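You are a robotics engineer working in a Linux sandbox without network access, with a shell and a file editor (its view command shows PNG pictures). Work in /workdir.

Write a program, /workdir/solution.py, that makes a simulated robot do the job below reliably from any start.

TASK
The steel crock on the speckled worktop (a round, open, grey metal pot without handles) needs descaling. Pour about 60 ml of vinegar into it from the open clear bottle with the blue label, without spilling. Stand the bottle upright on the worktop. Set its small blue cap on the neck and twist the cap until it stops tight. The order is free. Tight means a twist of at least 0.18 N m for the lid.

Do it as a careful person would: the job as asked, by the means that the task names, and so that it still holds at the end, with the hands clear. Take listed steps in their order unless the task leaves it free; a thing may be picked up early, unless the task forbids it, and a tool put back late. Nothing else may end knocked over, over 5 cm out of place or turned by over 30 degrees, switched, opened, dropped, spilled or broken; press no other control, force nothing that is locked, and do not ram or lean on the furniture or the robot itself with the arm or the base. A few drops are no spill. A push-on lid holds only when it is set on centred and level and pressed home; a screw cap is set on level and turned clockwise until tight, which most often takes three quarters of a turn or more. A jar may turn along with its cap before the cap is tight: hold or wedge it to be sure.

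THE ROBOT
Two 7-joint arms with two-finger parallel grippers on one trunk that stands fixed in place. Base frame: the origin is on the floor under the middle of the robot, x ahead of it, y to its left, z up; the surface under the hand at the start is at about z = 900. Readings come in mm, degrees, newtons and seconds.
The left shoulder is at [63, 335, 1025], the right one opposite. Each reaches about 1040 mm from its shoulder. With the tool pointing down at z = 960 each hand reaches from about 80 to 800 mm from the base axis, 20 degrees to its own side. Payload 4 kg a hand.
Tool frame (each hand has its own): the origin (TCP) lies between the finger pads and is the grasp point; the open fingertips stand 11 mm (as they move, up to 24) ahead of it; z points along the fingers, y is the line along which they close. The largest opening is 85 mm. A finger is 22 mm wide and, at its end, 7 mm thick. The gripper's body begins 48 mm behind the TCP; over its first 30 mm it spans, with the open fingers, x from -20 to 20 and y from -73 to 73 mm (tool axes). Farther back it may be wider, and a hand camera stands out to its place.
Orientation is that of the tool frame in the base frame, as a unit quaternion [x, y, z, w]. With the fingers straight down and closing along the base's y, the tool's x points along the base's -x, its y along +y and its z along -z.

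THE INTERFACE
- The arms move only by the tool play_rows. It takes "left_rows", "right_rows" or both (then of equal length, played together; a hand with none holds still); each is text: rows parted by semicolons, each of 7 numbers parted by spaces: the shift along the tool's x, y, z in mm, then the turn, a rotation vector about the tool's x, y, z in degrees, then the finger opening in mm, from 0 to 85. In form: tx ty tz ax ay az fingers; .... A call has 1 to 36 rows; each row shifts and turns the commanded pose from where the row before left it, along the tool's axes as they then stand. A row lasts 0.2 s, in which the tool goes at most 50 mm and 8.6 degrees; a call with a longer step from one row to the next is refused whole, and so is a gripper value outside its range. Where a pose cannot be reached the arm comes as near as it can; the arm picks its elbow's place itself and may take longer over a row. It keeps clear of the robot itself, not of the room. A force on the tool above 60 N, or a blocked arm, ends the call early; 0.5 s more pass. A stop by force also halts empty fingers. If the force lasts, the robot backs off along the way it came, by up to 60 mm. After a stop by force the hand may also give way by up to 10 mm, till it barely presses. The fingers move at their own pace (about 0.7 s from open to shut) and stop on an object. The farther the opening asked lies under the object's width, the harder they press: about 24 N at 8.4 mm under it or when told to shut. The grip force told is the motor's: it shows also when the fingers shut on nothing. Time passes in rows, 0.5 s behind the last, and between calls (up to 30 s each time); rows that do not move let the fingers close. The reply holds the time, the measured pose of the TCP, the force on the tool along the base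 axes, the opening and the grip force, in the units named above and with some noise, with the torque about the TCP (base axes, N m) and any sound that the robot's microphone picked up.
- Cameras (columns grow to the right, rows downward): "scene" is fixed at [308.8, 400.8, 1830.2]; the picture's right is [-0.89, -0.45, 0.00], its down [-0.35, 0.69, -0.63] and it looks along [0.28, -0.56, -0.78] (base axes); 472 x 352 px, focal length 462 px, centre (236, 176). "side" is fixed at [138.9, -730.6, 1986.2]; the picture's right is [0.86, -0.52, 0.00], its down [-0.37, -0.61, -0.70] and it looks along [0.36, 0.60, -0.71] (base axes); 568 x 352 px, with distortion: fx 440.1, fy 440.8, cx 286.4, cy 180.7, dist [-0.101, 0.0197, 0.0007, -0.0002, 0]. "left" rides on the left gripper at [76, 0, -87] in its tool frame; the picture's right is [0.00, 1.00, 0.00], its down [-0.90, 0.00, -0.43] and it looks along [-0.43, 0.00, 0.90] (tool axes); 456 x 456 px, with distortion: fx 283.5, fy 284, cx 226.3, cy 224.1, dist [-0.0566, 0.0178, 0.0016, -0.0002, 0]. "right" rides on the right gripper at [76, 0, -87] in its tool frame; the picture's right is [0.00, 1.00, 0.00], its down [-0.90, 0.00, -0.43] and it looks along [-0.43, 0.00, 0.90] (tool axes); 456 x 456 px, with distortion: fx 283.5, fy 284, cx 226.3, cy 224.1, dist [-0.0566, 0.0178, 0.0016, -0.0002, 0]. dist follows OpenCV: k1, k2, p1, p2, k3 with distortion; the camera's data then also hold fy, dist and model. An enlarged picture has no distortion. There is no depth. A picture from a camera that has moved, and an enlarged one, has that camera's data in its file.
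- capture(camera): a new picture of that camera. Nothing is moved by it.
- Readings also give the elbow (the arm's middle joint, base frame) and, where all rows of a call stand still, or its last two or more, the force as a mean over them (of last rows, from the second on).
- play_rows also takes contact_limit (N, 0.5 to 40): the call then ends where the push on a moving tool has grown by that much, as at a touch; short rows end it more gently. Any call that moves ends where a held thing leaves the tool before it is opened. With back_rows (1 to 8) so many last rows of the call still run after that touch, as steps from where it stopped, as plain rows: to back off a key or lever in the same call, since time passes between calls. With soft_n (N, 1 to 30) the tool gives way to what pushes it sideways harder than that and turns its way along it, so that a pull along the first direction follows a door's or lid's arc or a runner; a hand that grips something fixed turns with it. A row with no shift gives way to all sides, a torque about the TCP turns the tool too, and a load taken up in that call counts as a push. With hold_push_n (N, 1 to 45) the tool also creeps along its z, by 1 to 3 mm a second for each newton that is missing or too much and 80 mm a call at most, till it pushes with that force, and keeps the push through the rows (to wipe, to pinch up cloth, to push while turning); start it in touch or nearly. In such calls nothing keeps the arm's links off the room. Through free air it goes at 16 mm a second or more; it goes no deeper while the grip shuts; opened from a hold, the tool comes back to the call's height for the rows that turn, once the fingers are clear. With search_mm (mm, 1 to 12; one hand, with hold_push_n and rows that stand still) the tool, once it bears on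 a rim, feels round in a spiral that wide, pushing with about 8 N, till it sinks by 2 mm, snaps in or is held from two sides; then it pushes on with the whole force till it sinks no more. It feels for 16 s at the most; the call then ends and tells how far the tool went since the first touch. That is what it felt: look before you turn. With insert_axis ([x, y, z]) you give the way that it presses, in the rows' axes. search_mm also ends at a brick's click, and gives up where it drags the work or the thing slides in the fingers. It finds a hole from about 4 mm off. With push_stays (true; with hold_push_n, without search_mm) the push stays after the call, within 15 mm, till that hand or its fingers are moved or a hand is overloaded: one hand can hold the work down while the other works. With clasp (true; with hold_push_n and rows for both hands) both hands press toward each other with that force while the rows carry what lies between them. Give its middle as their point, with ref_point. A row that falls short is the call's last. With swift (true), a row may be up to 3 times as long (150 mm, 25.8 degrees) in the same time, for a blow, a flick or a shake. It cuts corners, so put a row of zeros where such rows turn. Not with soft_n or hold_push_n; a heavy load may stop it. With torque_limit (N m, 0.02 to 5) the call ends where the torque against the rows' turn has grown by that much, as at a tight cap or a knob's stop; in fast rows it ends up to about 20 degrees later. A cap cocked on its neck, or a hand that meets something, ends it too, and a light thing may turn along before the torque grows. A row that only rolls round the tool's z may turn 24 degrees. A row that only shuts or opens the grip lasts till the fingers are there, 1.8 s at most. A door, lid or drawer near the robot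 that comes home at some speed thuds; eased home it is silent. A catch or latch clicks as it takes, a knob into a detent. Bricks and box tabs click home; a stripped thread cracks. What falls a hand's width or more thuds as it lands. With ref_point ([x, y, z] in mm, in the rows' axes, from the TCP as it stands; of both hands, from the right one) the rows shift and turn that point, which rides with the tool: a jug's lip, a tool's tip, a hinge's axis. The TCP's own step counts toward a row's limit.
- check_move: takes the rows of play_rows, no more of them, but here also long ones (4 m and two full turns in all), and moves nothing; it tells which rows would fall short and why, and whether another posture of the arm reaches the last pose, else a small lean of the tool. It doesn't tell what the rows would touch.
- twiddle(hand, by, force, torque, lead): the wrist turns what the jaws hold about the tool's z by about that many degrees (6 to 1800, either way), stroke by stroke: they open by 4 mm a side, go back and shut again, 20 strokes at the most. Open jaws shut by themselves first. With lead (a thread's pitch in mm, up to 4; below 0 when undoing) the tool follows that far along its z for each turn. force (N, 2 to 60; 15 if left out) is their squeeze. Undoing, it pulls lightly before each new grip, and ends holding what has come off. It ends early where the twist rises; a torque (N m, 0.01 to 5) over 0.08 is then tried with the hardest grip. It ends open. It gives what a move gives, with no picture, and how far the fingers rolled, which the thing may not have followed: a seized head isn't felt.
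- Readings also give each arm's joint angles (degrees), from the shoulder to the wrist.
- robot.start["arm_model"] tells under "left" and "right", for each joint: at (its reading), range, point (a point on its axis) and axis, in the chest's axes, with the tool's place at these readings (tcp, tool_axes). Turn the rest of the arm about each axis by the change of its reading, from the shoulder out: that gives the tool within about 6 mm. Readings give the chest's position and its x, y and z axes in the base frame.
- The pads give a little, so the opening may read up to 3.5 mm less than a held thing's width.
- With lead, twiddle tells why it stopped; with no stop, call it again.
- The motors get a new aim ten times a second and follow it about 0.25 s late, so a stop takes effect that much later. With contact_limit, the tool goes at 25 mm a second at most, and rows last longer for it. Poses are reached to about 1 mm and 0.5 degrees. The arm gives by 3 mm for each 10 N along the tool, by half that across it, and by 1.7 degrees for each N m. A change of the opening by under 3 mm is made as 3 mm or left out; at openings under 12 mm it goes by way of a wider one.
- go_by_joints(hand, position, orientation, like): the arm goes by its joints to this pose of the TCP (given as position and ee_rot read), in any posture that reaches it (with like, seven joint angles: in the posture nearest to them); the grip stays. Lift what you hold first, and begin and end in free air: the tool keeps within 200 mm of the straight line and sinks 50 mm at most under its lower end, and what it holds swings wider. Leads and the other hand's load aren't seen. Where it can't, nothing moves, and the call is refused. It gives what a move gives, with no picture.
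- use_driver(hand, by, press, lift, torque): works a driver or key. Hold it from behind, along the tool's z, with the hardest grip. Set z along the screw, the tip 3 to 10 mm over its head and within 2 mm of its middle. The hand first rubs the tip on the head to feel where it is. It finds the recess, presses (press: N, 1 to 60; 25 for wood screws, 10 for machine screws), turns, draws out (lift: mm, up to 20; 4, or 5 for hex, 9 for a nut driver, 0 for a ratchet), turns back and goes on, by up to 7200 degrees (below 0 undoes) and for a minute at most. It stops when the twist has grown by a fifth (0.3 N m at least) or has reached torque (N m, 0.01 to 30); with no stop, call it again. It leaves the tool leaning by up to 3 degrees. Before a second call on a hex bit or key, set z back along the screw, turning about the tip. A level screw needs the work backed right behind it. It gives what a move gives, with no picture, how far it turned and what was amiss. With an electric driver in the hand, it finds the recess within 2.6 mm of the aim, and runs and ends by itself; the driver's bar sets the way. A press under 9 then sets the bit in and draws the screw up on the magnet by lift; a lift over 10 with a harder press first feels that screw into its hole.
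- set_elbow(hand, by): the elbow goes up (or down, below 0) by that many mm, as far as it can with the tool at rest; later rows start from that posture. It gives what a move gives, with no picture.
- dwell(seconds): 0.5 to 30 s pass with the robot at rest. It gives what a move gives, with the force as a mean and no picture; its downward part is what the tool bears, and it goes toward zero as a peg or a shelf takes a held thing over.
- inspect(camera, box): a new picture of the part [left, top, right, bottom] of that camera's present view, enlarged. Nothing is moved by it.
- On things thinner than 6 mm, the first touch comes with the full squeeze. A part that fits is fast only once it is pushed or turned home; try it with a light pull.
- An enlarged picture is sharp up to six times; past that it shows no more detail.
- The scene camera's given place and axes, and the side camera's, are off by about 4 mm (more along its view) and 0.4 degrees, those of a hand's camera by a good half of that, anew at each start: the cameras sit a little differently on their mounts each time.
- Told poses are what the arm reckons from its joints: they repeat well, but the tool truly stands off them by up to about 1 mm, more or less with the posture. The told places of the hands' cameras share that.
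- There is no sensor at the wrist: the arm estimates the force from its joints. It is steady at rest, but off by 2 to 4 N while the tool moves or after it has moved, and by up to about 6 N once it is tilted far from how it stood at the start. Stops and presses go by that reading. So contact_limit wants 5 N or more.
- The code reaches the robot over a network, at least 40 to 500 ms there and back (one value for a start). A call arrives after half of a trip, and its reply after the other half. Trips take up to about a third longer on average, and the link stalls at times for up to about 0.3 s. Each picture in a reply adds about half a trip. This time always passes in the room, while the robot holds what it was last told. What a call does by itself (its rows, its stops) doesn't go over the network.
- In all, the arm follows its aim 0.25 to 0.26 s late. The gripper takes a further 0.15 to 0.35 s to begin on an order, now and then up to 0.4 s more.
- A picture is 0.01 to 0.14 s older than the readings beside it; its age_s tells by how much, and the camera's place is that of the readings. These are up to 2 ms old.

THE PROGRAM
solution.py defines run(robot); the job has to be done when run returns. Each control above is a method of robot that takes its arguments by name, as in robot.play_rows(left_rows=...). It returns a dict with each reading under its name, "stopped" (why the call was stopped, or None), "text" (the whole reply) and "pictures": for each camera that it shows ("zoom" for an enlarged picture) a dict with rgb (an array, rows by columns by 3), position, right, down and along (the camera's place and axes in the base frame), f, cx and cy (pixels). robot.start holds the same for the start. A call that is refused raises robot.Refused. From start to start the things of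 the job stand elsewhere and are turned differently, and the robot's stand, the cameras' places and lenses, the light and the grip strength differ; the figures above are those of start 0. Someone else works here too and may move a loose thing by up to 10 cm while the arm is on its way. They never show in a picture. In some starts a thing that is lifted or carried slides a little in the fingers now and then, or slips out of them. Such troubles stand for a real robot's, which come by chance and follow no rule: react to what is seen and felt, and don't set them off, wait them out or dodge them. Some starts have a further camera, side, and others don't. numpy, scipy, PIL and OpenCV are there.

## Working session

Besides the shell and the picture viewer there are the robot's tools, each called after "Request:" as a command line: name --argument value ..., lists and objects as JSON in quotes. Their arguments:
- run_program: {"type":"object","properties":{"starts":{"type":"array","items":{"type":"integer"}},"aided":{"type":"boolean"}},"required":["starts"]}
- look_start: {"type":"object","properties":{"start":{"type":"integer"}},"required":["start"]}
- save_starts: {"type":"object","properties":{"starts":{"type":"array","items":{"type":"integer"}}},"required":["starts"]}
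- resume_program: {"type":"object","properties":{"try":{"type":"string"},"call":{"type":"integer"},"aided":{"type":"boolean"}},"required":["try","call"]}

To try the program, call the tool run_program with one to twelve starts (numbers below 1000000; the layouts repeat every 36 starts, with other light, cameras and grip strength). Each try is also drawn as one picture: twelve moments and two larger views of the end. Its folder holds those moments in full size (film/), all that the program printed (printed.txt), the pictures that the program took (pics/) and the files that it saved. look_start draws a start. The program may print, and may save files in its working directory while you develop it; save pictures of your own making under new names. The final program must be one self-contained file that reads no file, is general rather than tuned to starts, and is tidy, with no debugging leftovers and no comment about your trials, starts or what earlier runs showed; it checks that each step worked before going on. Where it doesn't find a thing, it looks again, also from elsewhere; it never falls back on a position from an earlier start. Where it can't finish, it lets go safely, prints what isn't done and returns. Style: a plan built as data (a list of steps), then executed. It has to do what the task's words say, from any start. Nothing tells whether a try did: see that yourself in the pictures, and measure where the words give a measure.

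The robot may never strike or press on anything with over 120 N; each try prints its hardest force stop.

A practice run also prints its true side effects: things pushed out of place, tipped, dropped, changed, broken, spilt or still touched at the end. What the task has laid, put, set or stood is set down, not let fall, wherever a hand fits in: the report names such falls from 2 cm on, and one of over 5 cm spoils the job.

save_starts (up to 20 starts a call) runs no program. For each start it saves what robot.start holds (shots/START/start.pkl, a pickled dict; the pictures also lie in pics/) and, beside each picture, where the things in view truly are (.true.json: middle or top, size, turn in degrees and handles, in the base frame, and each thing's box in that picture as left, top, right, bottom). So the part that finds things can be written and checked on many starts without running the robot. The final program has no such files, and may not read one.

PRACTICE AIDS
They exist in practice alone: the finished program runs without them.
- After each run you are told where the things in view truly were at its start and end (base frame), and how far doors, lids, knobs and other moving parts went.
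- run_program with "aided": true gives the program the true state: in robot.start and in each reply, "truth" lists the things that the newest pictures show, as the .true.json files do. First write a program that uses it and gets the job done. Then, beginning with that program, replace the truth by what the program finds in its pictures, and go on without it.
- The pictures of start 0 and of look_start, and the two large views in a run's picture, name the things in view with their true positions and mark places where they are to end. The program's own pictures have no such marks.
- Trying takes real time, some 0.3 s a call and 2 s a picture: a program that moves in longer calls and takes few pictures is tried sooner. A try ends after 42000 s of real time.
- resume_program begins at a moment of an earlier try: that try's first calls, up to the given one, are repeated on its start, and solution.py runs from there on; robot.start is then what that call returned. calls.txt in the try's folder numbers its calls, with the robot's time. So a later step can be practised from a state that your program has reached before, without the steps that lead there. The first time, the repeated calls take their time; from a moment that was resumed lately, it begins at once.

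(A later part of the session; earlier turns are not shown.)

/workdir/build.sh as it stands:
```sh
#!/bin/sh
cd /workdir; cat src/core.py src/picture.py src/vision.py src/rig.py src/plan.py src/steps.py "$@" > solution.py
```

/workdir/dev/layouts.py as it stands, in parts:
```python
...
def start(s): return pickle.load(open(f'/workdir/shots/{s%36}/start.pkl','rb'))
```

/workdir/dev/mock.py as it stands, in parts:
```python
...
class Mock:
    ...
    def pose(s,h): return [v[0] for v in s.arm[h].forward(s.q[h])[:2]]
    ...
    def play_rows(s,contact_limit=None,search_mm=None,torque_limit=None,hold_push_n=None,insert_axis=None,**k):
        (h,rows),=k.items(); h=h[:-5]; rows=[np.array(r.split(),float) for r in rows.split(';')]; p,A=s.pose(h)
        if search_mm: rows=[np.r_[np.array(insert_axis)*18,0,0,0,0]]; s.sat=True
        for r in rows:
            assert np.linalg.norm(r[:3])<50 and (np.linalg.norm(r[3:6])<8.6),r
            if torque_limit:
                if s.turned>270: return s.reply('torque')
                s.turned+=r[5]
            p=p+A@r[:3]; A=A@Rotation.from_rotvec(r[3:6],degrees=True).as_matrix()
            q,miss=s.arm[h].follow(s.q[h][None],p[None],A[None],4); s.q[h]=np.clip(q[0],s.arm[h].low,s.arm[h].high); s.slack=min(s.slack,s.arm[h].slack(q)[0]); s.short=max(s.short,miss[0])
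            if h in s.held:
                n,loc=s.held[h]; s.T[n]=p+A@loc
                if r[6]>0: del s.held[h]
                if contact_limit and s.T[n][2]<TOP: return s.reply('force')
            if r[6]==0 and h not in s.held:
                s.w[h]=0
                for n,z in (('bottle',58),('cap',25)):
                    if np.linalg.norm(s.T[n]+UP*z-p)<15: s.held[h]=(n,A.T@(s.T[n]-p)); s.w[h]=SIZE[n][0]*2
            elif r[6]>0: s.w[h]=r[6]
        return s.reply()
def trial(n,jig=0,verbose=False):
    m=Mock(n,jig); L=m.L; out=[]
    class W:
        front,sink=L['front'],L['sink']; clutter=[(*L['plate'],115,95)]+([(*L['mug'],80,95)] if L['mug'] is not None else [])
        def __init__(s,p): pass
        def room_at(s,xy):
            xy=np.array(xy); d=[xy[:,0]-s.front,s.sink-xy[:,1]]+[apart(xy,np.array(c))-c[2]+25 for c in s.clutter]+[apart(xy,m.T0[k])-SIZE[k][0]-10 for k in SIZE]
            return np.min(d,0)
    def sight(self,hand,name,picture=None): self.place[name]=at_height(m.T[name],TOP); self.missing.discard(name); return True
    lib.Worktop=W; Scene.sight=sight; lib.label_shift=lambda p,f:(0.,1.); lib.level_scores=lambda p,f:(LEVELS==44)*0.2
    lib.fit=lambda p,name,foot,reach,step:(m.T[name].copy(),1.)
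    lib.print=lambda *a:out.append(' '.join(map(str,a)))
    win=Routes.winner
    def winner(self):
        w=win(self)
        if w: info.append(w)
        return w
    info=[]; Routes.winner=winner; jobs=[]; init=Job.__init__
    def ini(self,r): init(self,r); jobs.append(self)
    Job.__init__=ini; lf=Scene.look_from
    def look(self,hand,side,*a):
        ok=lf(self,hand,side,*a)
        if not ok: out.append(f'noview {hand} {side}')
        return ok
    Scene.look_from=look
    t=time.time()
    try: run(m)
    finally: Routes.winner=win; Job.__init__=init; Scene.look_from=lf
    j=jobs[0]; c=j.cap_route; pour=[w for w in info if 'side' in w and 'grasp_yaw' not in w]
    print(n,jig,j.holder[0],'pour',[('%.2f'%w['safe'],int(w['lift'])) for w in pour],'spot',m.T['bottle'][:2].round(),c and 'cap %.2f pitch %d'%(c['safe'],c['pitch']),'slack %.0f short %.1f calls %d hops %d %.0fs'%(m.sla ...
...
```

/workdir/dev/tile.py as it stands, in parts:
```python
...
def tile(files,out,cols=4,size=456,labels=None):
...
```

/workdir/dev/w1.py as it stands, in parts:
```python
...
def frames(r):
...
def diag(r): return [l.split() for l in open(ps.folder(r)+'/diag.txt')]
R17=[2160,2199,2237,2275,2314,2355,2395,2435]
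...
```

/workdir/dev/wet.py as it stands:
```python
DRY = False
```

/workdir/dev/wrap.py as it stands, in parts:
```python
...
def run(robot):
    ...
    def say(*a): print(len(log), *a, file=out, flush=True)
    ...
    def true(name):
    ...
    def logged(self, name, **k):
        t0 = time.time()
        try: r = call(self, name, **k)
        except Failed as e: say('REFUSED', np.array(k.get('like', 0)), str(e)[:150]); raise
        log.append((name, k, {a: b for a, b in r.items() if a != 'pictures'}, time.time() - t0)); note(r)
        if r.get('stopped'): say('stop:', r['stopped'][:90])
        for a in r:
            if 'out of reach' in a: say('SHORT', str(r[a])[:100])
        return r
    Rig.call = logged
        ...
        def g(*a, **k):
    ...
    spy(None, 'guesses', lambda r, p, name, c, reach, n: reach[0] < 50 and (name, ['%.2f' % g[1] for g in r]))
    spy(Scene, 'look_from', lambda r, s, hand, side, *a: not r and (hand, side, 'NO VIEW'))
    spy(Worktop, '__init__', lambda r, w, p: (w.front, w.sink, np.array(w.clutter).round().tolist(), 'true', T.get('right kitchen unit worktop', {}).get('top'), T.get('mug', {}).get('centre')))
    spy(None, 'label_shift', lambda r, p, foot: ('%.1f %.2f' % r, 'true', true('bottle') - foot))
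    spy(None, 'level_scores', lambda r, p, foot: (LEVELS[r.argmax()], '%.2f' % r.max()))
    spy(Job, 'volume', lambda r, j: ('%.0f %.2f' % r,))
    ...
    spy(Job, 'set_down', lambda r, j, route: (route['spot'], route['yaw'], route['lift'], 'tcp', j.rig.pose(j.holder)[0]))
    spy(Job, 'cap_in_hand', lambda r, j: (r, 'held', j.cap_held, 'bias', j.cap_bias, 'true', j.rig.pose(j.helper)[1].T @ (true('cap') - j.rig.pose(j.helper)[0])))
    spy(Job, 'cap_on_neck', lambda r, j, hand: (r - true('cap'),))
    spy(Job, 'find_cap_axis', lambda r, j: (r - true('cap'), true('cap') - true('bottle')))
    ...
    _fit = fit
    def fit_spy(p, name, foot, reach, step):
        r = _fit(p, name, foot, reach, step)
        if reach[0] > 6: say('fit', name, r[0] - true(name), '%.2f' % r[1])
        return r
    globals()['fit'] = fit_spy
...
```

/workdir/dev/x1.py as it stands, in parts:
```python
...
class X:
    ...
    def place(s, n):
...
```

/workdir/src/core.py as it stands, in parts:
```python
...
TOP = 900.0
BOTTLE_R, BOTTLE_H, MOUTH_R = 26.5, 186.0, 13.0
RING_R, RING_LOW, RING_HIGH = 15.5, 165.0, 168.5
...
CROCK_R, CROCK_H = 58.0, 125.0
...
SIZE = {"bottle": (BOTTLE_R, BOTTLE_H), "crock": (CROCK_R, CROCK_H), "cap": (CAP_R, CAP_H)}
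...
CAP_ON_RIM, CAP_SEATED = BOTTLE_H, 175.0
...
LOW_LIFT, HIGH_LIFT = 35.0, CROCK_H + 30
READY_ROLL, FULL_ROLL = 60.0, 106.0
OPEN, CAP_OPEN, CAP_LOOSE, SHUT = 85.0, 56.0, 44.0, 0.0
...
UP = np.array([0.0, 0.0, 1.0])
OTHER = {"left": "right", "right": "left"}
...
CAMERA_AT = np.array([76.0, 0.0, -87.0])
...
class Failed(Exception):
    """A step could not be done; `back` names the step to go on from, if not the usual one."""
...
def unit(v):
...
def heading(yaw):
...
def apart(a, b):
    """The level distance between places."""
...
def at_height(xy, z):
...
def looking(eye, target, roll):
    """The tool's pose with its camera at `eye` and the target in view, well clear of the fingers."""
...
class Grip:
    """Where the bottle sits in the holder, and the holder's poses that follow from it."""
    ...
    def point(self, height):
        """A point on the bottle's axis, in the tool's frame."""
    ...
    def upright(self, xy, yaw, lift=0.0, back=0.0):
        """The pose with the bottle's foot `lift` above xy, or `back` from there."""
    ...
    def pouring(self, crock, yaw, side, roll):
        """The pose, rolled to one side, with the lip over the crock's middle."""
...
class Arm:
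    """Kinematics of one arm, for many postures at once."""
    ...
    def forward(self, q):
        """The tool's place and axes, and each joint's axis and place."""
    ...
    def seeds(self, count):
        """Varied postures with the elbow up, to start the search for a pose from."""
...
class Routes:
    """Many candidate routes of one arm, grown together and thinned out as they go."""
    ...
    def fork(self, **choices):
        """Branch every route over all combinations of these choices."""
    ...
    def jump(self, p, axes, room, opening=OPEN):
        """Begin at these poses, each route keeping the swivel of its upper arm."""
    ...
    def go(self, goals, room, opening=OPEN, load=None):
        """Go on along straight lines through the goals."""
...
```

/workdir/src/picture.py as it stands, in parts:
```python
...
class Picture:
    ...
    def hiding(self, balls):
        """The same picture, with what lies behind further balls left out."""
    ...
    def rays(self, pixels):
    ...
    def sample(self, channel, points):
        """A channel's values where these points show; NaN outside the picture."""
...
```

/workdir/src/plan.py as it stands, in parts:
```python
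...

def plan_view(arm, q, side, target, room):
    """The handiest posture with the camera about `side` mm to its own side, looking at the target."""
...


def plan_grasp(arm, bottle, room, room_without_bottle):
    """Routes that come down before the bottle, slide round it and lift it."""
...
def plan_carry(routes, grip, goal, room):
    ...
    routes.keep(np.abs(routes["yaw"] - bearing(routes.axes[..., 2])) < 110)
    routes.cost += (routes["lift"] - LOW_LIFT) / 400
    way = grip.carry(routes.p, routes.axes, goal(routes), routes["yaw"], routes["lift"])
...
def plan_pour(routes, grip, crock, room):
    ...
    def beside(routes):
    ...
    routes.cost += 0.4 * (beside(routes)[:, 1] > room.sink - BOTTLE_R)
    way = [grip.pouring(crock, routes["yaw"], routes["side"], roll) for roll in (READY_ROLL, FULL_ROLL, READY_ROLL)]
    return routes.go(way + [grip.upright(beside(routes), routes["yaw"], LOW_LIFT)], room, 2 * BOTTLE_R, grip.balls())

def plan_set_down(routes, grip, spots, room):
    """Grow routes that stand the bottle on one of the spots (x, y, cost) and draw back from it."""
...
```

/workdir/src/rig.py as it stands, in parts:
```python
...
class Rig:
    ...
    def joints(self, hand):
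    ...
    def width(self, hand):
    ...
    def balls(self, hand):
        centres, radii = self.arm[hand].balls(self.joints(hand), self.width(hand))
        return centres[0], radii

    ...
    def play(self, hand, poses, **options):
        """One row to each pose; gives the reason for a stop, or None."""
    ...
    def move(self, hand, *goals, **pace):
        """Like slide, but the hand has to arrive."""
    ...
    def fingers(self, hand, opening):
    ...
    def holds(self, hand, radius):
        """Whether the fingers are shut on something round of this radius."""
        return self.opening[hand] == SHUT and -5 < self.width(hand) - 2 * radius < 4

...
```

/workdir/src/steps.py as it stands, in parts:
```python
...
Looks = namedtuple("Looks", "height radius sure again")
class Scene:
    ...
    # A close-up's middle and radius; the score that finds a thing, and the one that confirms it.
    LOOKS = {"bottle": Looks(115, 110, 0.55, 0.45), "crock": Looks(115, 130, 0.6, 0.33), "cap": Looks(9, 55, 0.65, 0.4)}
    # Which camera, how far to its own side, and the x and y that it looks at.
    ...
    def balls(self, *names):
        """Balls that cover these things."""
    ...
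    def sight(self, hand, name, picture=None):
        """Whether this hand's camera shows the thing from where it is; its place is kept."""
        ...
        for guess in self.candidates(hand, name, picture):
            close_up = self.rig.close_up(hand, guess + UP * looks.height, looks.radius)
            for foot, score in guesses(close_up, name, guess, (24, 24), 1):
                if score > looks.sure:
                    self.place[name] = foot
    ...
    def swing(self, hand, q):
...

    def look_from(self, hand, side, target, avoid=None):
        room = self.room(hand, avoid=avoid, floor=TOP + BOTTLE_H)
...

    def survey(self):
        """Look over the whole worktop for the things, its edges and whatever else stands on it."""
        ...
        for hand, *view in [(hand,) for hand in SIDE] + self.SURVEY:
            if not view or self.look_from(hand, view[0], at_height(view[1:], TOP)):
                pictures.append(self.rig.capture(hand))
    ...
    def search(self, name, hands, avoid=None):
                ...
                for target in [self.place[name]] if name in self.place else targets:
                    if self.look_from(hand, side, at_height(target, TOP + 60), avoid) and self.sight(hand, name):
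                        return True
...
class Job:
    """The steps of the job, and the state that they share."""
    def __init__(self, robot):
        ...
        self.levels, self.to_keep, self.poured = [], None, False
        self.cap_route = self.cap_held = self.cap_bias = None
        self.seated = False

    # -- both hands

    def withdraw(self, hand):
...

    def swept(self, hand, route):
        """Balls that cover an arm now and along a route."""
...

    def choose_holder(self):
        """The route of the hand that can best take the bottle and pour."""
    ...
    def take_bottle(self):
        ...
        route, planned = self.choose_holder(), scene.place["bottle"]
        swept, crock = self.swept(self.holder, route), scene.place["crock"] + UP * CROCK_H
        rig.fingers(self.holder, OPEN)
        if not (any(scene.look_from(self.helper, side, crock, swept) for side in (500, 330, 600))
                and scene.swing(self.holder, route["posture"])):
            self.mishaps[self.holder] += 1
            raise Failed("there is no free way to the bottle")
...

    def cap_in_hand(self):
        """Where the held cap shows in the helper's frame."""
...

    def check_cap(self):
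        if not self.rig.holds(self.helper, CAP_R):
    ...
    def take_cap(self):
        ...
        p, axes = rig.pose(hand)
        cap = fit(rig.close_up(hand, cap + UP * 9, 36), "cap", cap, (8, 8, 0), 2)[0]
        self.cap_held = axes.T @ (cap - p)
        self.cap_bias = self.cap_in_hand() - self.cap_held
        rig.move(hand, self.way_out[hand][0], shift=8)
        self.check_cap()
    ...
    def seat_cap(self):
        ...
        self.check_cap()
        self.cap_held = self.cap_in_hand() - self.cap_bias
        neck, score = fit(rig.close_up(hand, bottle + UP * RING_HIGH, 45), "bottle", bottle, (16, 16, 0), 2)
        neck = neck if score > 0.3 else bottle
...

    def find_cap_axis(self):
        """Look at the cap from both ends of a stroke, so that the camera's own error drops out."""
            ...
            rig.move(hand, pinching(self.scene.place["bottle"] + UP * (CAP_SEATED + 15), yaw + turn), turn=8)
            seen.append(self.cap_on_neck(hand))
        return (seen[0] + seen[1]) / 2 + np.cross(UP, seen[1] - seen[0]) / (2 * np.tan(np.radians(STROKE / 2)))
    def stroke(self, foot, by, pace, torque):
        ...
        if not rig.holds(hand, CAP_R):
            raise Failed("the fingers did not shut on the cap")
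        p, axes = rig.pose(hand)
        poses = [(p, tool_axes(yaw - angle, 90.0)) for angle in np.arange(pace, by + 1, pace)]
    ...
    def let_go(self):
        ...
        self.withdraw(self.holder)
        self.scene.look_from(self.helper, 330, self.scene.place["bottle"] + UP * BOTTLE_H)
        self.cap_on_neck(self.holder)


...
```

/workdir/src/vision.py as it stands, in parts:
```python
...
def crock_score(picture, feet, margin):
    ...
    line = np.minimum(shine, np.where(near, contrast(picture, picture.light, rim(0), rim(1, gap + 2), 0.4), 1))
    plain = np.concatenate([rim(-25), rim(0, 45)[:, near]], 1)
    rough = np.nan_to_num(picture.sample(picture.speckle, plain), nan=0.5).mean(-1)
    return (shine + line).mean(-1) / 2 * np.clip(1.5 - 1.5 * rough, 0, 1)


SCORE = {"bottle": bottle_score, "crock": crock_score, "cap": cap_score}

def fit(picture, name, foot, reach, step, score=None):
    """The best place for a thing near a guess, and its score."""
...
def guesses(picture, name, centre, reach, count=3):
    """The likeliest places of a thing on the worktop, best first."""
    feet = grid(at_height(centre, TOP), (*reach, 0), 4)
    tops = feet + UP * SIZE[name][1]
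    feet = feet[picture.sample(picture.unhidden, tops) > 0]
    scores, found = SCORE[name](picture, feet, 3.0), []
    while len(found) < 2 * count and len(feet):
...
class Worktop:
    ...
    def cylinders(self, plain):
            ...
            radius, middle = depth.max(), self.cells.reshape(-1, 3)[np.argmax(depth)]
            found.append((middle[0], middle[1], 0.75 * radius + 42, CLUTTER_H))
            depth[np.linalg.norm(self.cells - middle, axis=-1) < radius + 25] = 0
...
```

```bash
cd /workdir; cat > dev/ed.py <<'E'
def sub(f,a,b,n=1):
    f='/workdir/'+f; s=open(f).read(); assert s.count(a)>=1,(f,a)
    if n==1: assert s.count(a)==1,(f,a,s.count(a))
    open(f,'w').write(s.replace(a,b))
def between(f,a,b,new):
    f='/workdir/'+f; s=open(f).read(); assert s.count(a)==1,(f,a,s.count(a)); i=s.index(a); j=s.index(b,i)
    open(f,'w').write(s[:i]+new+s[j:])
E
cd dev; python - <<'E'
from ed import *
between('src/plan.py','def plan_view(','def plan_grasp','''def share_hidden(eyes, points, centres, radii):
    """For each eye, the share of the points that lie behind one of the balls."""
    to_points, to_balls = points - eyes[:, None], centres - eyes[:, None]
    along = unit(to_points) @ to_balls.transpose(0, 2, 1)
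    nearest = np.clip(along, 0, np.linalg.norm(to_points, axis=-1, keepdims=True))
    return ((to_balls ** 2).sum(-1)[:, None] + nearest * (nearest - 2 * along) < radii ** 2).any(-1).mean(-1)


def plan_view(arm, q, sides, target, room, in_the_way):
    """The handiest posture with the camera so far to its own side, and the target not behind the balls."""
    eyes = np.array([(x, np.sign(arm.point[0, 1]) * (side + off), z, abs(off) / 400 + abs(x - 325) / 600)
                     for side in sides for off in (-70, 0, 70) for x in (250, 325, 400, 475) for z in (1320, 1390)])
    eyes[:, 3] += 1.5 * share_hidden(eyes[:, :3], target + heading(np.arange(0, 360, 15)) * CROCK_R, *in_the_way)
    routes = Routes(arm, np.vstack([q, arm.seeds(14)])).fork(eye=eyes, roll=[0, 180])
    routes.jump(*looking(routes["eye"][:, :3], target, routes["roll"]), room)
    routes.cost += routes["eye"][:, 3] + np.abs(routes.q - q).sum(1) / 900
    return routes.winner()


''')
between('src/plan.py','    way = [grip.pouring(crock','def plan_set_down','''    routes.go([grip.pouring(crock, routes["yaw"], routes["side"], READY_ROLL)], room, 2 * BOTTLE_R, grip.balls())
    routes.notes["ready"] = routes.q
    way = [grip.pouring(crock, routes["yaw"], routes["side"], roll) for roll in (FULL_ROLL, READY_ROLL)]
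    return routes.go(way + [grip.upright(beside(routes), routes["yaw"], LOW_LIFT)], room, 2 * BOTTLE_R, grip.balls())


''')
between('src/steps.py','    def look_from(','    def survey','''    def look_from(self, hand, sides, target, avoid=None, in_the_way=None):
        """Point this hand's camera at a target, from about one of these distances to its own side."""
        rig, room = self.rig, self.room(hand, avoid=avoid, floor=TOP + BOTTLE_H)
        view = plan_view(rig.arm[hand], rig.joints(hand), sides, target, room, in_the_way or rig.balls(OTHER[hand]))
        return view is not None and self.swing(hand, view["posture"])

''')
sub('src/steps.py','self.look_from(hand, view[0], at_height','self.look_from(hand, view[:1], at_height')
sub('src/steps.py','if self.look_from(hand, side, at_height(target, TOP + 60), avoid) and self.sight(hand, name):','''target = at_height(target, TOP + SIZE[name][1])
                    if self.look_from(hand, [side], target, avoid) and self.sight(hand, name):''')
sub('src/steps.py','''        swept, crock = self.swept(self.holder, route), scene.place["crock"] + UP * CROCK_H
        rig.fingers(self.holder, OPEN)
        if not (any(scene.look_from(self.helper, side, crock, swept) for side in (500, 330, 600))
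                and scene.swing(self.holder, route["posture"])):
''','''        rig.fingers(self.holder, OPEN)
        if not (self.watch_crock(route) and scene.swing(self.holder, route["posture"])):
''')
sub('src/steps.py','''    def choose_holder(self):''','''    def watch_crock(self, route):
        """Put the helper off the holder's route, where the tilted bottle will hide the least of the crock."""
        posture = route.get("ready", route["trace"][-1])
        centres, radii = self.rig.arm[self.holder].balls(posture, 2 * BOTTLE_R, Grip().balls())
        rim = self.scene.place["crock"] + UP * CROCK_H
        return self.scene.look_from(self.helper, [530, 330, 130], rim, self.swept(route), (centres[0], radii))

    def choose_holder(self):''')
between('src/steps.py','    def swept(','    def watch_crock','''    def swept(self, route):
        """Balls that cover the holder's arm now and along a route."""
        centres, radii = self.rig.arm[self.holder].balls(np.vstack([route["trace"], self.rig.joints(self.holder)]), OPEN)
        return centres.reshape(-1, 3), np.tile(radii, len(centres)) + 30

''')
sub('src/steps.py','self.swept(self.holder, route)','self.swept(route)')
sub('src/steps.py','self.scene.look_from(self.helper, 330,','self.scene.look_from(self.helper, [330],')
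E
cat > w4.py <<'E'
import mock
from mock import *
wc=Job.watch_crock
def spy(j,route):
    ok=wc(j,route); p,A=j.rig.pose(j.helper); eye=p+A@CAMERA_AT
    c,r=j.rig.arm[j.holder].balls(route['ready'],53,Grip().balls()); rim=j.scene.place['crock']+UP*CROCK_H; pts=rim+heading(np.arange(0,360,15))*58
    tr=[float(share_hidden(eye[None],pts,*[(a[0] if a.ndim==3 else a) for a in j.rig.arm[j.holder].balls(q,53,Grip().balls())])[0].round(2)) for q in route['trace']]
    raise SystemExit(f"{ok} {j.holder[0]} crock {rim[:2]} yaw {route['yaw']} side {route['side']} eye {eye} hidden {share_hidden(eye[None],pts,c[0],r)[0]:.2f} {tr}")
Job.watch_crock=spy
for n in map(int,sys.argv[1:]):
    try: trial(n)
    except SystemExit as e: print(n,e,flush=True)
E
(python w4.py $(seq 0 17) > /tmp/a1 & python w4.py $(seq 18 35) > /tmp/a2; wait; cat /tmp/a1 /tmp/a2)
```

```text
0 True l crock [858. 102.] yaw -30.0 side -1.0 eye [ 325. -130. 1390.] hidden 0.58 [0.0, 0.0, 0.0, 0.0, 0.0, 0.0, 0.0, 0.58, 1.0, 0.58, 0.0]
1 True l crock [ 744. -206.] yaw -75.0 side -1.0 eye [ 325. -130. 1390.] hidden 0.42 [0.0, 0.0, 0.0, 0.0, 0.0, 0.0, 0.0, 0.42, 0.88, 0.42, 0.0]
2 True l crock [ 722. -141.] yaw -75.0 side -1.0 eye [ 400. -130. 1390.] hidden 0.25 [0.0, 0.0, 0.0, 0.0, 0.0, 0.0, 0.0, 0.25, 0.58, 0.25, 0.0]
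3 True l crock [749.  23.] yaw -45.0 side -1.0 eye [ 400. -530. 1390.] hidden 0.21 [0.0, 0.0, 0.0, 0.0, 0.0, 0.0, 0.12, 0.21, 0.38, 0.21, 0.12]
4 True r crock [ 730. -202.] yaw -30.0 side -1.0 eye [ 400.  330. 1320.] hidden 0.00 [0.0, 0.0, 0.0, 0.0, 0.0, 0.0, 0.0, 0.0, 0.0, 0.0, 0.0]
5 True l crock [686.  -8.] yaw -30.0 side -1.0 eye [ 325. -130. 1390.] hidden 0.42 [0.0, 0.0, 0.0, 0.0, 0.0, 0.0, 0.0, 0.42, 0.75, 0.42, 0.0]
6 True l crock [793. -13.] yaw -30.0 side -1.0 eye [ 400.  -60. 1390.] hidden 0.33 [0.0, 0.12, 0.0, 0.0, 0.12, 0.12, 0.0, 0.33, 0.71, 0.33, 0.0]
7 True l crock [ 623. -227.] yaw -75.0 side -1.0 eye [ 325. -200. 1390.] hidden 0.25 [0.0, 0.0, 0.0, 0.0, 0.0, 0.0, 0.0, 0.25, 0.54, 0.25, 0.0]
8 True l crock [737.  19.] yaw -45.0 side -1.0 eye [ 400. -530. 1390.] hidden 0.21 [0.0, 0.0, 0.0, 0.0, 0.0, 0.0, 0.12, 0.21, 0.38, 0.21, 0.12]
9 True l crock [ 662. -149.] yaw -75.0 side -1.0 eye [ 325. -130. 1390.] hidden 0.29 [0.0, 0.0, 0.0, 0.0, 0.0, 0.0, 0.0, 0.29, 0.62, 0.29, 0.0]
10 True l crock [724. 185.] yaw -15.0 side -1.0 eye [ 475. -330. 1390.] hidden 0.50 [0.46, 0.0, 0.0, 0.0, 0.0, 0.0, 0.29, 0.5, 0.92, 0.5, 0.29]
11 True l crock [ 593. -112.] yaw -75.0 side -1.0 eye [ 400. -130. 1320.] hidden 0.12 [0.0, 0.0, 0.0, 0.0, 0.0, 0.0, 0.0, 0.12, 0.46, 0.12, 0.0]
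12 True l crock [786. 257.] yaw -45.0 side -1.0 eye [ 475. -330. 1390.] hidden 0.21 [0.0, 0.0, 0.0, 0.0, 0.0, 0.0, 0.29, 0.21, 0.38, 0.21, 0.29]
13 True l crock [815. 116.] yaw -30.0 side -1.0 eye [ 475. -330. 1390.] hidden 0.46 [0.0, 0.0, 0.0, 0.0, 0.0, 0.0, 0.21, 0.46, 0.88, 0.46, 0.21]
14 True l crock [798. -50.] yaw -45.0 side -1.0 eye [ 400. -530. 1390.] hidden 0.21 [0.0, 0.0, 0.0, 0.0, 0.0, 0.0, 0.08, 0.21, 0.71, 0.21, 0.08]
15 True l crock [799. 268.] yaw -15.0 side -1.0 eye [ 400. -130. 1390.] hidden 0.50 [0.62, 0.0, 0.0, 0.0, 0.0, 0.0, 0.04, 0.5, 1.0, 0.5, 0.04]
16 True l crock [811. -50.] yaw -60.0 side -1.0 eye [ 325. -530. 1390.] hidden 0.21 [0.0, 0.0, 0.0, 0.0, 0.0, 0.0, 0.17, 0.21, 0.33, 0.21, 0.17]
17 True l crock [731. 154.] yaw -45.0 side -1.0 eye [ 400. -330. 1320.] hidden 0.21 [0.0, 0.0, 0.0, 0.0, 0.0, 0.0, 0.17, 0.21, 0.5, 0.21, 0.17]
18 True l crock [772.  34.] yaw -30.0 side -1.0 eye [ 325. -130. 1390.] hidden 0.50 [0.21, 0.0, 0.0, 0.0, 0.0, 0.0, 0.0, 0.5, 0.88, 0.5, 0.0]
19 True r crock [740. 102.] yaw 45.0 side 1.0 eye [ 325.  130. 1390.] hidden 0.46 [0.42, 0.0, 0.0, 0.0, 0.0, 0.0, 0.0, 0.46, 0.79, 0.46, 0.0]
20 True r crock [ 832. -157.] yaw 15.0 side 1.0 eye [ 250.  130. 1390.] hidden 0.42 [0.0, 0.0, 0.0, 0.0, 0.0, 0.0, 0.0, 0.42, 1.0, 0.42, 0.0]
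21 True l crock [806. -14.] yaw -45.0 side -1.0 eye [ 400. -530. 1390.] hidden 0.21 [0.0, 0.0, 0.0, 0.0, 0.0, 0.0, 0.12, 0.21, 0.71, 0.21, 0.12]
22 True l crock [806. 211.] yaw -45.0 side -1.0 eye [ 475. -330. 1390.] hidden 0.21 [0.0, 0.0, 0.0, 0.0, 0.0, 0.0, 0.12, 0.21, 0.38, 0.21, 0.12]
23 True l crock [784. 184.] yaw -45.0 side -1.0 eye [ 475. -330. 1390.] hidden 0.21 [0.0, 0.0, 0.0, 0.0, 0.0, 0.0, 0.17, 0.21, 0.33, 0.21, 0.17]
24 True r crock [ 745. -305.] yaw -75.0 side -1.0 eye [ 475.  530. 1390.] hidden 0.00 [0.0, 0.0, 0.0, 0.0, 0.0, 0.0, 0.0, 0.0, 0.08, 0.0, 0.0]
25 True l crock [807. -13.] yaw -45.0 side -1.0 eye [ 400. -530. 1390.] hidden 0.21 [0.0, 0.0, 0.0, 0.0, 0.0, 0.0, 0.12, 0.21, 0.71, 0.21, 0.12]
26 True l crock [784. 157.] yaw -30.0 side -1.0 eye [ 475. -330. 1390.] hidden 0.38 [0.0, 0.0, 0.0, 0.0, 0.0, 0.0, 0.12, 0.38, 0.92, 0.38, 0.12]
27 True l crock [866. -23.] yaw -60.0 side -1.0 eye [ 325. -530. 1390.] hidden 0.21 [0.0, 0.0, 0.0, 0.0, 0.0, 0.0, 0.25, 0.21, 0.46, 0.21, 0.25]
28 True l crock [861. 195.] yaw -15.0 side -1.0 eye [ 250. -130. 1390.] hidden 0.46 [0.0, 0.0, 0.0, 0.0, 0.0, 0.0, 0.12, 0.46, 1.0, 0.46, 0.12]
29 True r crock [798.  21.] yaw 60.0 side 1.0 eye [ 325.  530. 1320.] hidden 0.29 [0.0, 0.0, 0.0, 0.0, 0.0, 0.0, 0.42, 0.29, 0.5, 0.29, 0.42]
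30 True l crock [768.  89.] yaw -30.0 side -1.0 eye [ 475. -530. 1390.] hidden 0.25 [0.0, 0.0, 0.0, 0.0, 0.0, 0.0, 0.08, 0.25, 0.88, 0.25, 0.08]
31 True r crock [ 674. -110.] yaw 30.0 side -1.0 eye [ 400.  330. 1320.] hidden 0.00 [0.0, 0.0, 0.0, 0.0, 0.0, 0.0, 0.0, 0.0, 0.0, 0.0, 0.0]
32 True r crock [749.  10.] yaw 15.0 side -1.0 eye [ 325.  130. 1390.] hidden 0.00 [0.0, 0.0, 0.0, 0.0, 0.0, 0.0, 0.0, 0.0, 0.12, 0.0, 0.0]
33 True l crock [852. 133.] yaw -45.0 side -1.0 eye [ 475. -330. 1390.] hidden 0.21 [0.0, 0.0, 0.0, 0.0, 0.0, 0.0, 0.08, 0.21, 0.71, 0.21, 0.08]
34 True l crock [666. 150.] yaw -15.0 side -1.0 eye [ 400. -130. 1390.] hidden 0.33 [0.0, 0.0, 0.0, 0.0, 0.0, 0.0, 0.0, 0.33, 0.71, 0.33, 0.0]
35 True r crock [854.  33.] yaw 60.0 side 1.0 eye [ 325.  530. 1390.] hidden 0.21 [0.0, 0.0, 0.0, 0.0, 0.0, 0.0, 0.21, 0.21, 0.46, 0.21, 0.21]
```

```bash
cd /workdir/dev; python - <<'E'
from ed import *
between('src/vision.py','''    plain = np.concatenate([rim(-25)''','''

SCORE =''','''    plain = np.concatenate([rim(-25), rim(0, 45)[:, near]], 1)
    rough = np.nan_to_num(picture.sample(picture.speckle, plain), nan=0.5)
    weight = np.nan_to_num(picture.sample(picture.unhidden, plain), nan=1) + 0.1
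    showing = np.maximum(np.nan_to_num(picture.sample(picture.unhidden, rim(0)), nan=1).mean(-1), 0.5)
    return (shine + line).mean(-1) / 2 / showing * np.clip(1.5 - 1.5 * np.average(rough, -1, weight), 0, 1)
''')
sub('src/rig.py','''        centres, radii = self.arm[hand].balls(self.joints(hand), self.width(hand))
''','''        """Balls that cover an arm, and the bottle if it holds that."""
        load = Grip().balls() if self.holds(hand, BOTTLE_R) else None
        centres, radii = self.arm[hand].balls(self.joints(hand), self.width(hand), load)
''')
sub('src/rig.py','-5 < self.width(hand) - 2 * radius < 4','-3.5 < self.width(hand) - 2 * radius < 3.5')
sub('src/steps.py','''            close_up = self.rig.close_up(hand, guess + UP * looks.height, looks.radius)
            for foot, score in guesses(close_up, name, guess, (24, 24), 1):
''','''            middle, (centres, radii) = guess + UP * looks.height, self.rig.balls(OTHER[hand])
            close_up = self.rig.close_up(hand, middle, looks.radius)
            nearer = (centres - middle) @ (close_up.position - middle) > 0
            for foot, score in guesses(close_up.hiding([(centres[nearer], radii[nearer])]), name, guess, (24, 24), 1):
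''')
E
cat > w5.py <<'E'
from w1 import *
for r in R17:
    D=frames(r); row=[]; S=start(r%36); 
    for l in diag(r):
        c=int(l[0]) if l[0].isdigit() else 0
        if l[1]=='guesses' and l[2]=='crock':
            d=D[c]; p=load(d['f']); h=OTHER[d['cam']]; now=d['now']
            arm=Arm(S,h); arm.point=arm.point+np.array(now['chest position'])-S['chest position']
            w=now[h+'_width']; cs,rs=arm.balls(np.array(now[h+'_joint angles']),w,Grip().balls() if 49<w<56 else None); cs=cs[0]
            err=arm.forward(np.array(now[h+'_joint angles']))[0][0]-now[h+'_position']; cs=cs-err
            ray=p.rays(p.size/2); mid=p.position+ray*(TOP+115-p.position[2])/ray[2]; near=(cs-mid)@(p.position-mid)>0
            q=p.hiding([(cs[near],rs[near])]); g=guesses(q,'crock',mid,(24,24),1)
            rim=d['T']['crock']+UP*125+heading(np.arange(0,360,15))*58
            row.append(f"{c}:{l[3][2:6]}>"+(f"{g[0][1]:.2f}({apart(g[0][0],d['T']['crock']):.0f}mm" if g else 'none(')+f",h{share_hidden(p.position[None],rim,cs,rs)[0]:.2f})")
    print(r,' '.join(row))
E
python w5.py
```

```text
Traceback (most recent call last):
  File "/workdir/dev/w5.py", line 8, in <module>
    arm=Arm(S,h); arm.point=arm.point+np.array(now['chest position'])-S['chest position']
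                                               ~~~^^^^^^^^^^^^^^^^^^
TypeError: 'NoneType' object is not subscriptable
```

```bash
cd /workdir/dev; sed -i "s/now=d\['now'\]$/now=d['now'] or S/" w5.py; python w5.py
```

```text
2160 4:0.28>0.14(134mm,h0.00) 5:0.29>0.27(579mm,h0.00) 10:0.21>0.25(647mm,h0.00) 16:0.24>0.24(711mm,h0.00) 20:0.68>0.68(7mm,h0.00) 47:0.61>0.61(7mm,h0.00) 49:0.66>0.66(8mm,h0.00) 51:0.32>0.51(7mm,h0.17) 53:0.21>0.20(473mm,h0.17) 54:0.18>0.22(262mm,h0.17) 56:0.50>0.61(5mm,h0.12) 58:0.49>0.59(5mm,h0.12) 59:0.21>0.22(132mm,h0.12) 63:0.43>0.17(44mm,h0.54) 65:0.19>0.20(188mm,h0.54) 66:0.20>0.20(448mm,h0.54)
2199 4:0.97>0.97(5mm,h0.00) 49:0.97>0.97(4mm,h0.00) 51:0.97>0.97(4mm,h0.00) 53:0.95>0.95(4mm,h0.00) 57:0.65>0.20(37mm,h0.42)
2237 4:0.97>0.97(2mm,h0.00) 40:0.79>0.89(2mm,h0.21) 44:0.57>0.75(2mm,h0.58) 46:0.30>0.30(231mm,h0.58) 47:0.28>0.28(283mm,h0.58)
2275 3:0.17>0.17(145mm,h0.00) 4:0.13>0.13(491mm,h0.00) 7:0.95>0.95(1mm,h0.00) 42:0.93>0.93(3mm,h0.00) 44:0.93>0.93(3mm,h0.00) 48:0.64>0.92(3mm,h0.25)
2314 4:0.97>0.97(6mm,h0.00) 93:0.96>0.96(1mm,h0.00) 95:0.85>0.92(1mm,h0.17) 99:0.47>0.16(11mm,h0.92) 101:0.20>0.20(487mm,h0.92) 102:0.20>0.21(258mm,h0.92)
2355 4:0.81>0.12(92mm,h0.00) 48:0.84>0.83(6mm,h0.00) 50:0.48>0.51(7mm,h0.58) 52:0.27>0.28(328mm,h0.58) 53:0.26>0.25(328mm,h0.58) 57:0.31>none(,h0.71) 59:0.20>0.20(542mm,h0.71) 60:0.24>0.18(345mm,h0.71) 62:0.31>0.19(32mm,h0.62) 64:0.23>0.23(172mm,h0.62) 65:0.20>0.23(123mm,h0.62) 67:0.32>none(,h0.71) 69:0.23>0.16(351mm,h0.71) 70:0.23>0.23(576mm,h0.71) 73:0.51>0.66(1mm,h0.54) 75:0.53>0.67(1mm,h0.54) 76:0.27>0.26(142mm,h0.54)
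2395 3:0.92>0.92(10mm,h0.00) 39:0.94>0.94(3mm,h0.00) 41:0.94>0.93(3mm,h0.00) 45:0.93>0.93(3mm,h0.00)
2435 3:0.28>0.21(507mm,h0.00) 4:0.23>0.23(148mm,h0.00) 7:0.30>0.30(594mm,h0.00) 8:0.24>0.22(572mm,h0.00) 14:0.22>0.24(810mm,h0.00) 15:0.24>0.20(834mm,h0.00) 19:0.90>0.90(3mm,h0.00) 65:0.95>0.95(6mm,h0.00) 67:0.81>0.15(21mm,h0.46) 71:0.17>0.11(49mm,h0.92) 73:0.17>0.17(270mm,h0.92) 74:0.23>0.23(482mm,h0.92) 77:0.34>0.13(9mm,h0.96) 79:0.26>0.26(230mm,h0.96) 80:0.28>0.15(451mm,h0.96)
```

```bash
cd /workdir/dev; python - <<'E'
from ed import *
sub('src/vision.py','''    tops = feet + UP * SIZE[name][1]
    feet = feet[picture.sample(picture.unhidden, tops) > 0]
''','''    feet = feet[np.isfinite(picture.sample(picture.light, feet + UP * SIZE[name][1]))]
''')
E
python w5.py | tr ' ' '\n' | grep -E '^[0-9]{4}$|\(([0-9]|[0-9][0-9])mm' | tr '\n' ' '
```

```text
2160 20:0.68>0.68(7mm,h0.00) 47:0.61>0.61(7mm,h0.00) 49:0.66>0.66(8mm,h0.00) 51:0.32>0.51(7mm,h0.17) 56:0.50>0.61(5mm,h0.12) 58:0.49>0.59(5mm,h0.12) 63:0.43>0.76(4mm,h0.54) 2199 4:0.97>0.97(5mm,h0.00) 49:0.97>0.97(4mm,h0.00) 51:0.97>0.97(4mm,h0.00) 53:0.95>0.95(4mm,h0.00) 57:0.65>1.01(5mm,h0.42) 2237 4:0.97>0.97(2mm,h0.00) 40:0.79>0.89(2mm,h0.21) 44:0.57>0.75(2mm,h0.58) 2275 7:0.95>0.95(1mm,h0.00) 42:0.93>0.93(3mm,h0.00) 44:0.93>0.93(3mm,h0.00) 48:0.64>0.92(3mm,h0.25) 2314 4:0.97>0.97(6mm,h0.00) 93:0.96>0.96(1mm,h0.00) 95:0.85>0.92(1mm,h0.17) 99:0.47>0.23(1mm,h0.92) 2355 4:0.81>0.12(92mm,h0.00) 48:0.84>0.83(6mm,h0.00) 50:0.48>0.51(7mm,h0.58) 57:0.31>0.35(7mm,h0.71) 62:0.31>0.76(7mm,h0.62) 67:0.32>0.37(9mm,h0.71) 73:0.51>0.66(1mm,h0.54) 75:0.53>0.67(1mm,h0.54) 2395 3:0.92>0.92(10mm,h0.00) 39:0.94>0.94(3mm,h0.00) 41:0.94>0.93(3mm,h0.00) 45:0.93>0.93(3mm,h0.00) 2435 19:0.90>0.90(3mm,h0.00) 65:0.95>0.95(6mm,h0.00) 67:0.81>0.98(6mm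,h0.46) 71:0.17>0.24(28mm,h0.92) 77:0.34>0.31(26mm,h0.96) 
```

```bash
cd /workdir/dev; python - <<'E'
from ed import *
sub('src/steps.py','"crock": Looks(115, 130, 0.6, 0.33), "cap": Looks(9, 55, 0.65, 0.4)','"crock": Looks(115, 130, 0.55, 0.4), "cap": Looks(9, 55, 0.6, 0.4)')
sub('src/steps.py','self.cap_route = self.cap_held = self.cap_bias = None','self.cap_route = self.cap_held = None')
between('src/steps.py','    def cap_in_hand(','    def check_cap','''    def cap_at(self, guess):
        """Where the helper's camera shows the cap, near a guess and at its height."""
        return fit(self.rig.close_up(self.helper, guess + UP * 9, 36), "cap", guess, (8, 8, 0), 2)[0]

    def cap_in_hand(self):
        """Where the held cap is by the way that it was taken, and how far off that it shows."""
        p, axes = self.rig.pose(self.helper)
        foot = p + axes @ self.cap_held
        return foot, self.cap_at(foot) - foot

''')
sub('src/steps.py','''        cap = fit(rig.close_up(hand, cap + UP * 9, 36), "cap", cap, (8, 8, 0), 2)[0]
        self.cap_held = axes.T @ (cap - p)
        self.cap_bias = self.cap_in_hand() - self.cap_held
''','''        self.cap_held = axes.T @ (self.cap_at(cap) - p)
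''')
between('src/steps.py','''        self.cap_held = self.cap_in_hand() - self.cap_bias
        neck, score''','    def find_cap_axis','''        # A cap that seems shifted may have slid sideways or upward, so each try believes another share.
        tries, off = self.mishaps["seat"], self.cap_in_hand()[1]
        neck, score = fit(rig.close_up(hand, bottle + UP * RING_HIGH, 45), "bottle", bottle, (16, 16, 0), 2)
        aim = (neck if score > 0.3 else bottle) - off * (0.5, 0.0, 1.0)[tries % 3] + heading(120.0 * tries) * 3 * (tries > 2)
        rig.move(hand, *[(at_height(aim, TOP + CAP_ON_RIM + gap) - axes @ self.cap_held, axes) for gap in (22, 10)], shift=8)
        rig.play(hand, [rig.pose(hand)] * 2, hold_push_n=6, search_mm=4, insert_axis=(axes.T @ -UP).tolist())
        sunk = -rig.now.get(f"the {hand} tool went since the first touch", [0, 0, 0])[2]
        self.check_cap()
        foot, off = self.cap_in_hand()
        if foot[2] > TOP + CAP_SEATED + 4 or sunk < 8 and np.linalg.norm(off) > 2.5:
            self.mishaps["seat"] += 1
            raise Failed("the cap did not sink onto the neck")
        self.seated, self.cap_held = True, None
        self.scene.place.pop("cap")

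    def cap_on_neck(self, hand, score):
        """Where the cap shows on the neck, and how well."""
        foot = self.scene.place["bottle"] + UP * CAP_SEATED
        return fit(self.rig.close_up(hand, foot + UP * 5, 45), "cap", foot, (14, 14, 0), 2, score)

''')
sub('src/steps.py','seen.append(self.cap_on_neck(hand))','seen.append(self.cap_on_neck(hand, capped_score)[0])')
sub('src/steps.py','''            raise Failed("the fingers did not shut on the cap")
''','''            self.seated = False
            self.scene.missing.add("cap")
            raise Failed("the cap is not on the neck", "take the cap")
''')
sub('src/steps.py','''        self.cap_on_neck(self.holder)
''','''        if self.cap_on_neck(self.holder, cap_score)[1] < 0.35:
            raise Failed("the capped bottle does not show where it stood")
''')
sub('src/plan.py','(routes["lift"] - LOW_LIFT) / 400','(routes["lift"] - LOW_LIFT) / 250')
sub('src/vision.py','0.75 * radius + 42','0.75 * radius + 50')
sub('dev/wrap.py','''lambda r, j: (r, 'held', j.cap_held, 'bias', j.cap_bias, 'true', j.rig.pose(j.helper)[1].T @ (true('cap') - j.rig.pose(j.helper)[0])))''','''lambda r, j: (r[0], 'off', r[1], 'true off', true('cap') - r[0]))''')
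sub('dev/wrap.py','''lambda r, j, hand: (r - true('cap'),))''','''lambda r, j, hand, s: (r[0] - true('cap'), '%.2f' % r[1]))''')
sub('dev/wrap.py','''    def fit_spy(p, name, foot, reach, step):
        r = _fit(p, name, foot, reach, step)''','''    def fit_spy(p, name, foot, reach, step, *a):
        r = _fit(p, name, foot, reach, step, *a)''')
sub('dev/wrap.py','''        if r.get('stopped'): say''','''        for a in r:
            if 'first touch' in a: say('since touch', r[a])
        if r.get('stopped'): say''')
sub('dev/mock.py','lib.fit=lambda p,name,foot,reach,step:','lib.fit=lambda p,name,foot,reach,step,score=None:')
sub('dev/mock.py','np.array(insert_axis)*18','np.array(insert_axis)*21')
E
grep -n "first touch" /workdir/runs/017_start2237/calls.txt | head -3; (python mock.py 0 $(seq 0 2 35) > /tmp/a1 & python mock.py 1 $(seq 1 2 35) > /tmp/a2; wait; cat /tmp/a1 /tmp/a2)
```

```text
0 0 l pour [('0.73', 35)] spot [ 510. -167.] cap 1.43 pitch 90 slack 16 short 0.0 calls 83 hops 23 12s ['Done.']
2 0 l pour [('0.73', 35)] spot [ 467. -180.] cap 0.20 pitch 90 slack 11 short 0.0 calls 83 hops 24 12s ['Done.']
4 0 r pour [('0.73', 35)] spot [477. 220.] cap 1.36 pitch 90 slack 13 short 0.0 calls 88 hops 28 16s ['Done.']
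6 0 l pour [('0.73', 35)] spot [ 467. -180.] cap 1.50 pitch 90 slack 17 short 0.0 calls 80 hops 22 13s ['Done.']
8 0 l pour [('0.73', 35)] spot [ 467. -180.] cap 1.50 pitch 90 slack 17 short 0.0 calls 83 hops 23 12s ['Done.']
10 0 l pour [('0.73', 35)] spot [ 567. -130.] cap 1.25 pitch 102 slack 17 short 0.0 calls 82 hops 23 14s ['Done.']
12 0 l pour [('0.73', 35)] spot [387.  70.] cap 1.28 pitch 90 slack 15 short 0.0 calls 81 hops 23 12s ['Done.']
14 0 l pour [('0.73', 35)] spot [ 427. -230.] cap 1.50 pitch 90 slack 17 short 0.0 calls 83 hops 24 14s ['Done.']
16 0 l pour [('0.73', 35)] spot [ 517. -180.] cap 1.42 pitch 90 slack 15 short 0.0 calls 84 hops 25 15s ['Done.']
18 0 l pour [('0.73', 35)] spot [ 387. -180.] cap 1.40 pitch 90 slack 15 short 0.0 calls 81 hops 23 13s ['Done.']
20 0 r pour [('0.73', 35)] spot [567. 170.] cap 1.50 pitch 78 slack 17 short 0.0 calls 84 hops 25 14s ['Done.']
22 0 l pour [('0.73', 35)] spot [427.  70.] cap 1.13 pitch 90 slack 13 short 0.0 calls 82 hops 24 12s ['Done.']
24 0 r pour [('0.73', 35)] spot [517. 120.] cap 1.50 pitch 78 slack 17 short 0.0 calls 89 hops 31 12s ['Done.']
26 0 l pour [('0.73', 35)] spot [ 467. -180.] cap 1.50 pitch 90 slack 17 short 0.0 calls 82 hops 22 13s ['Done.']
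28 0 l pour [('0.73', 35)] spot [ 567. -130.] cap 1.50 pitch 78 slack 17 short 0.0 calls 81 hops 22 14s ['Done.']
30 0 l pour [('0.73', 35)] spot [ 512. -187.] cap 1.12 pitch 90 slack 13 short 0.0 calls 84 hops 25 13s ['Done.']
32 0 r pour [('0.73', 35)] spot [477. 220.] cap 1.29 pitch 66 slack 17 short 0.0 calls 78 hops 19 13s ['Done.']
34 0 l pour [('0.73', 35)] spot [ 467. -280.] cap 1.50 pitch 90 slack 17 short 0.0 calls 90 hops 31 16s ['Done.']
1 1 r pour [('0.73', 35)] spot [467. 170.] cap 1.50 pitch 90 slack 17 short 0.0 calls 84 hops 24 12s ['Done.']
3 1 l pour [('0.73', 35)] spot [ 517. -180.] cap 1.06 pitch 90 slack 13 short 0.0 calls 83 hops 24 13s ['Done.']
5 1 r pour [('0.73', 35)] spot [467. 220.] cap 0.84 pitch 78 slack 17 short 0.0 calls 82 hops 23 10s ['Done.']
7 1 l pour [('0.73', 35)] spot [ 467. -280.] cap 1.50 pitch 90 slack 14 short 0.0 calls 84 hops 25 11s ['Done.']
9 1 l pour [('0.73', 35)] spot [ 517. -180.] cap 1.50 pitch 90 slack 17 short 0.0 calls 79 hops 21 11s ['Done.']
11 1 l pour [('0.73', 35)] spot [ 517. -180.] cap 1.48 pitch 66 slack 17 short 0.0 calls 83 hops 24 13s ['Done.']
13 1 l pour [('0.73', 35)] spot [477.  20.] cap 1.11 pitch 90 slack 13 short 0.0 calls 85 hops 26 13s ['Done.']
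15 1 l pour [('0.73', 35)] spot [ 567. -130.] cap 1.50 pitch 66 slack 17 short 0.0 calls 81 hops 23 14s ['Done.']
17 1 l pour [('0.73', 35)] spot [532. -52.] cap 1.45 pitch 66 slack 17 short 0.0 calls 81 hops 22 14s ['Done.']
19 1 r pour [('0.73', 35)] spot [517. 220.] cap 1.19 pitch 90 slack 14 short 0.0 calls 83 hops 25 12s ['Done.']
21 1 l pour [('0.73', 35)] spot [ 517. -180.] cap 0.74 pitch 90 slack 17 short 0.0 calls 84 hops 25 10s ['Done.']
23 1 l pour [('0.73', 35)] spot [487. -30.] cap 1.50 pitch 78 slack 18 short 0.0 calls 83 hops 24 14s ['Done.']
25 1 l pour [('0.73', 35)] spot [ 517. -180.] cap 1.50 pitch 78 slack 17 short 0.0 calls 83 hops 24 14s ['Done.']
27 1 l pour [('0.73', 35)] spot [484. -43.] cap 1.00 pitch 78 slack 16 short 0.0 calls 84 hops 25 11s ['Done.']
29 1 l pour [('0.73', 35)] spot [ 517. -130.] cap 1.33 pitch 90 slack 16 short 0.0 calls 83 hops 24 11s ['Done.']
31 1 r pour [('0.73', 35)] spot [447. -30.] cap 1.50 pitch 78 slack 17 short 0.0 calls 82 hops 22 14s ['Done.']
33 1 l pour [('0.73', 35)] spot [ 517. -130.] cap 1.11 pitch 90 slack 13 short 0.0 calls 85 hops 25 10s ['Done.']
35 1 r pour [('0.73', 35)] spot [517. 170.] cap 1.50 pitch 78 slack 16 short 0.0 calls 85 hops 25 12s ['Done.']
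```

```bash
cd /workdir/dev; python - <<'E'
from ed import *
sub('src/steps.py','''        if foot[2] > TOP + CAP_SEATED + 4 or sunk < 8 and np.linalg.norm(off) > 2.5:
''','''        gap = abs(foot[2] - TOP - CAP_SEATED)
        if not (8 < sunk < 16 and gap < 9 or gap < 4 and np.linalg.norm(off) < 2.5):
''')
E
python mock.py 0 5; cd ..; ./build.sh dev/wet.py dev/wrap.py; python -c "import ast;ast.parse(open('solution.py').read())"; python -c "print([s%36 for s in (2472,2510,2548,2587,2593,2630,2668,2713,2756,2801,2840,2879)])"
```

```text
5 0 l pour [('0.73', 35)] spot [ 467. -180.] cap 0.96 pitch 114 slack 14 short 0.0 calls 81 hops 23 13s ['Done.']
[24, 26, 28, 31, 1, 2, 4, 13, 20, 29, 32, 35]
```

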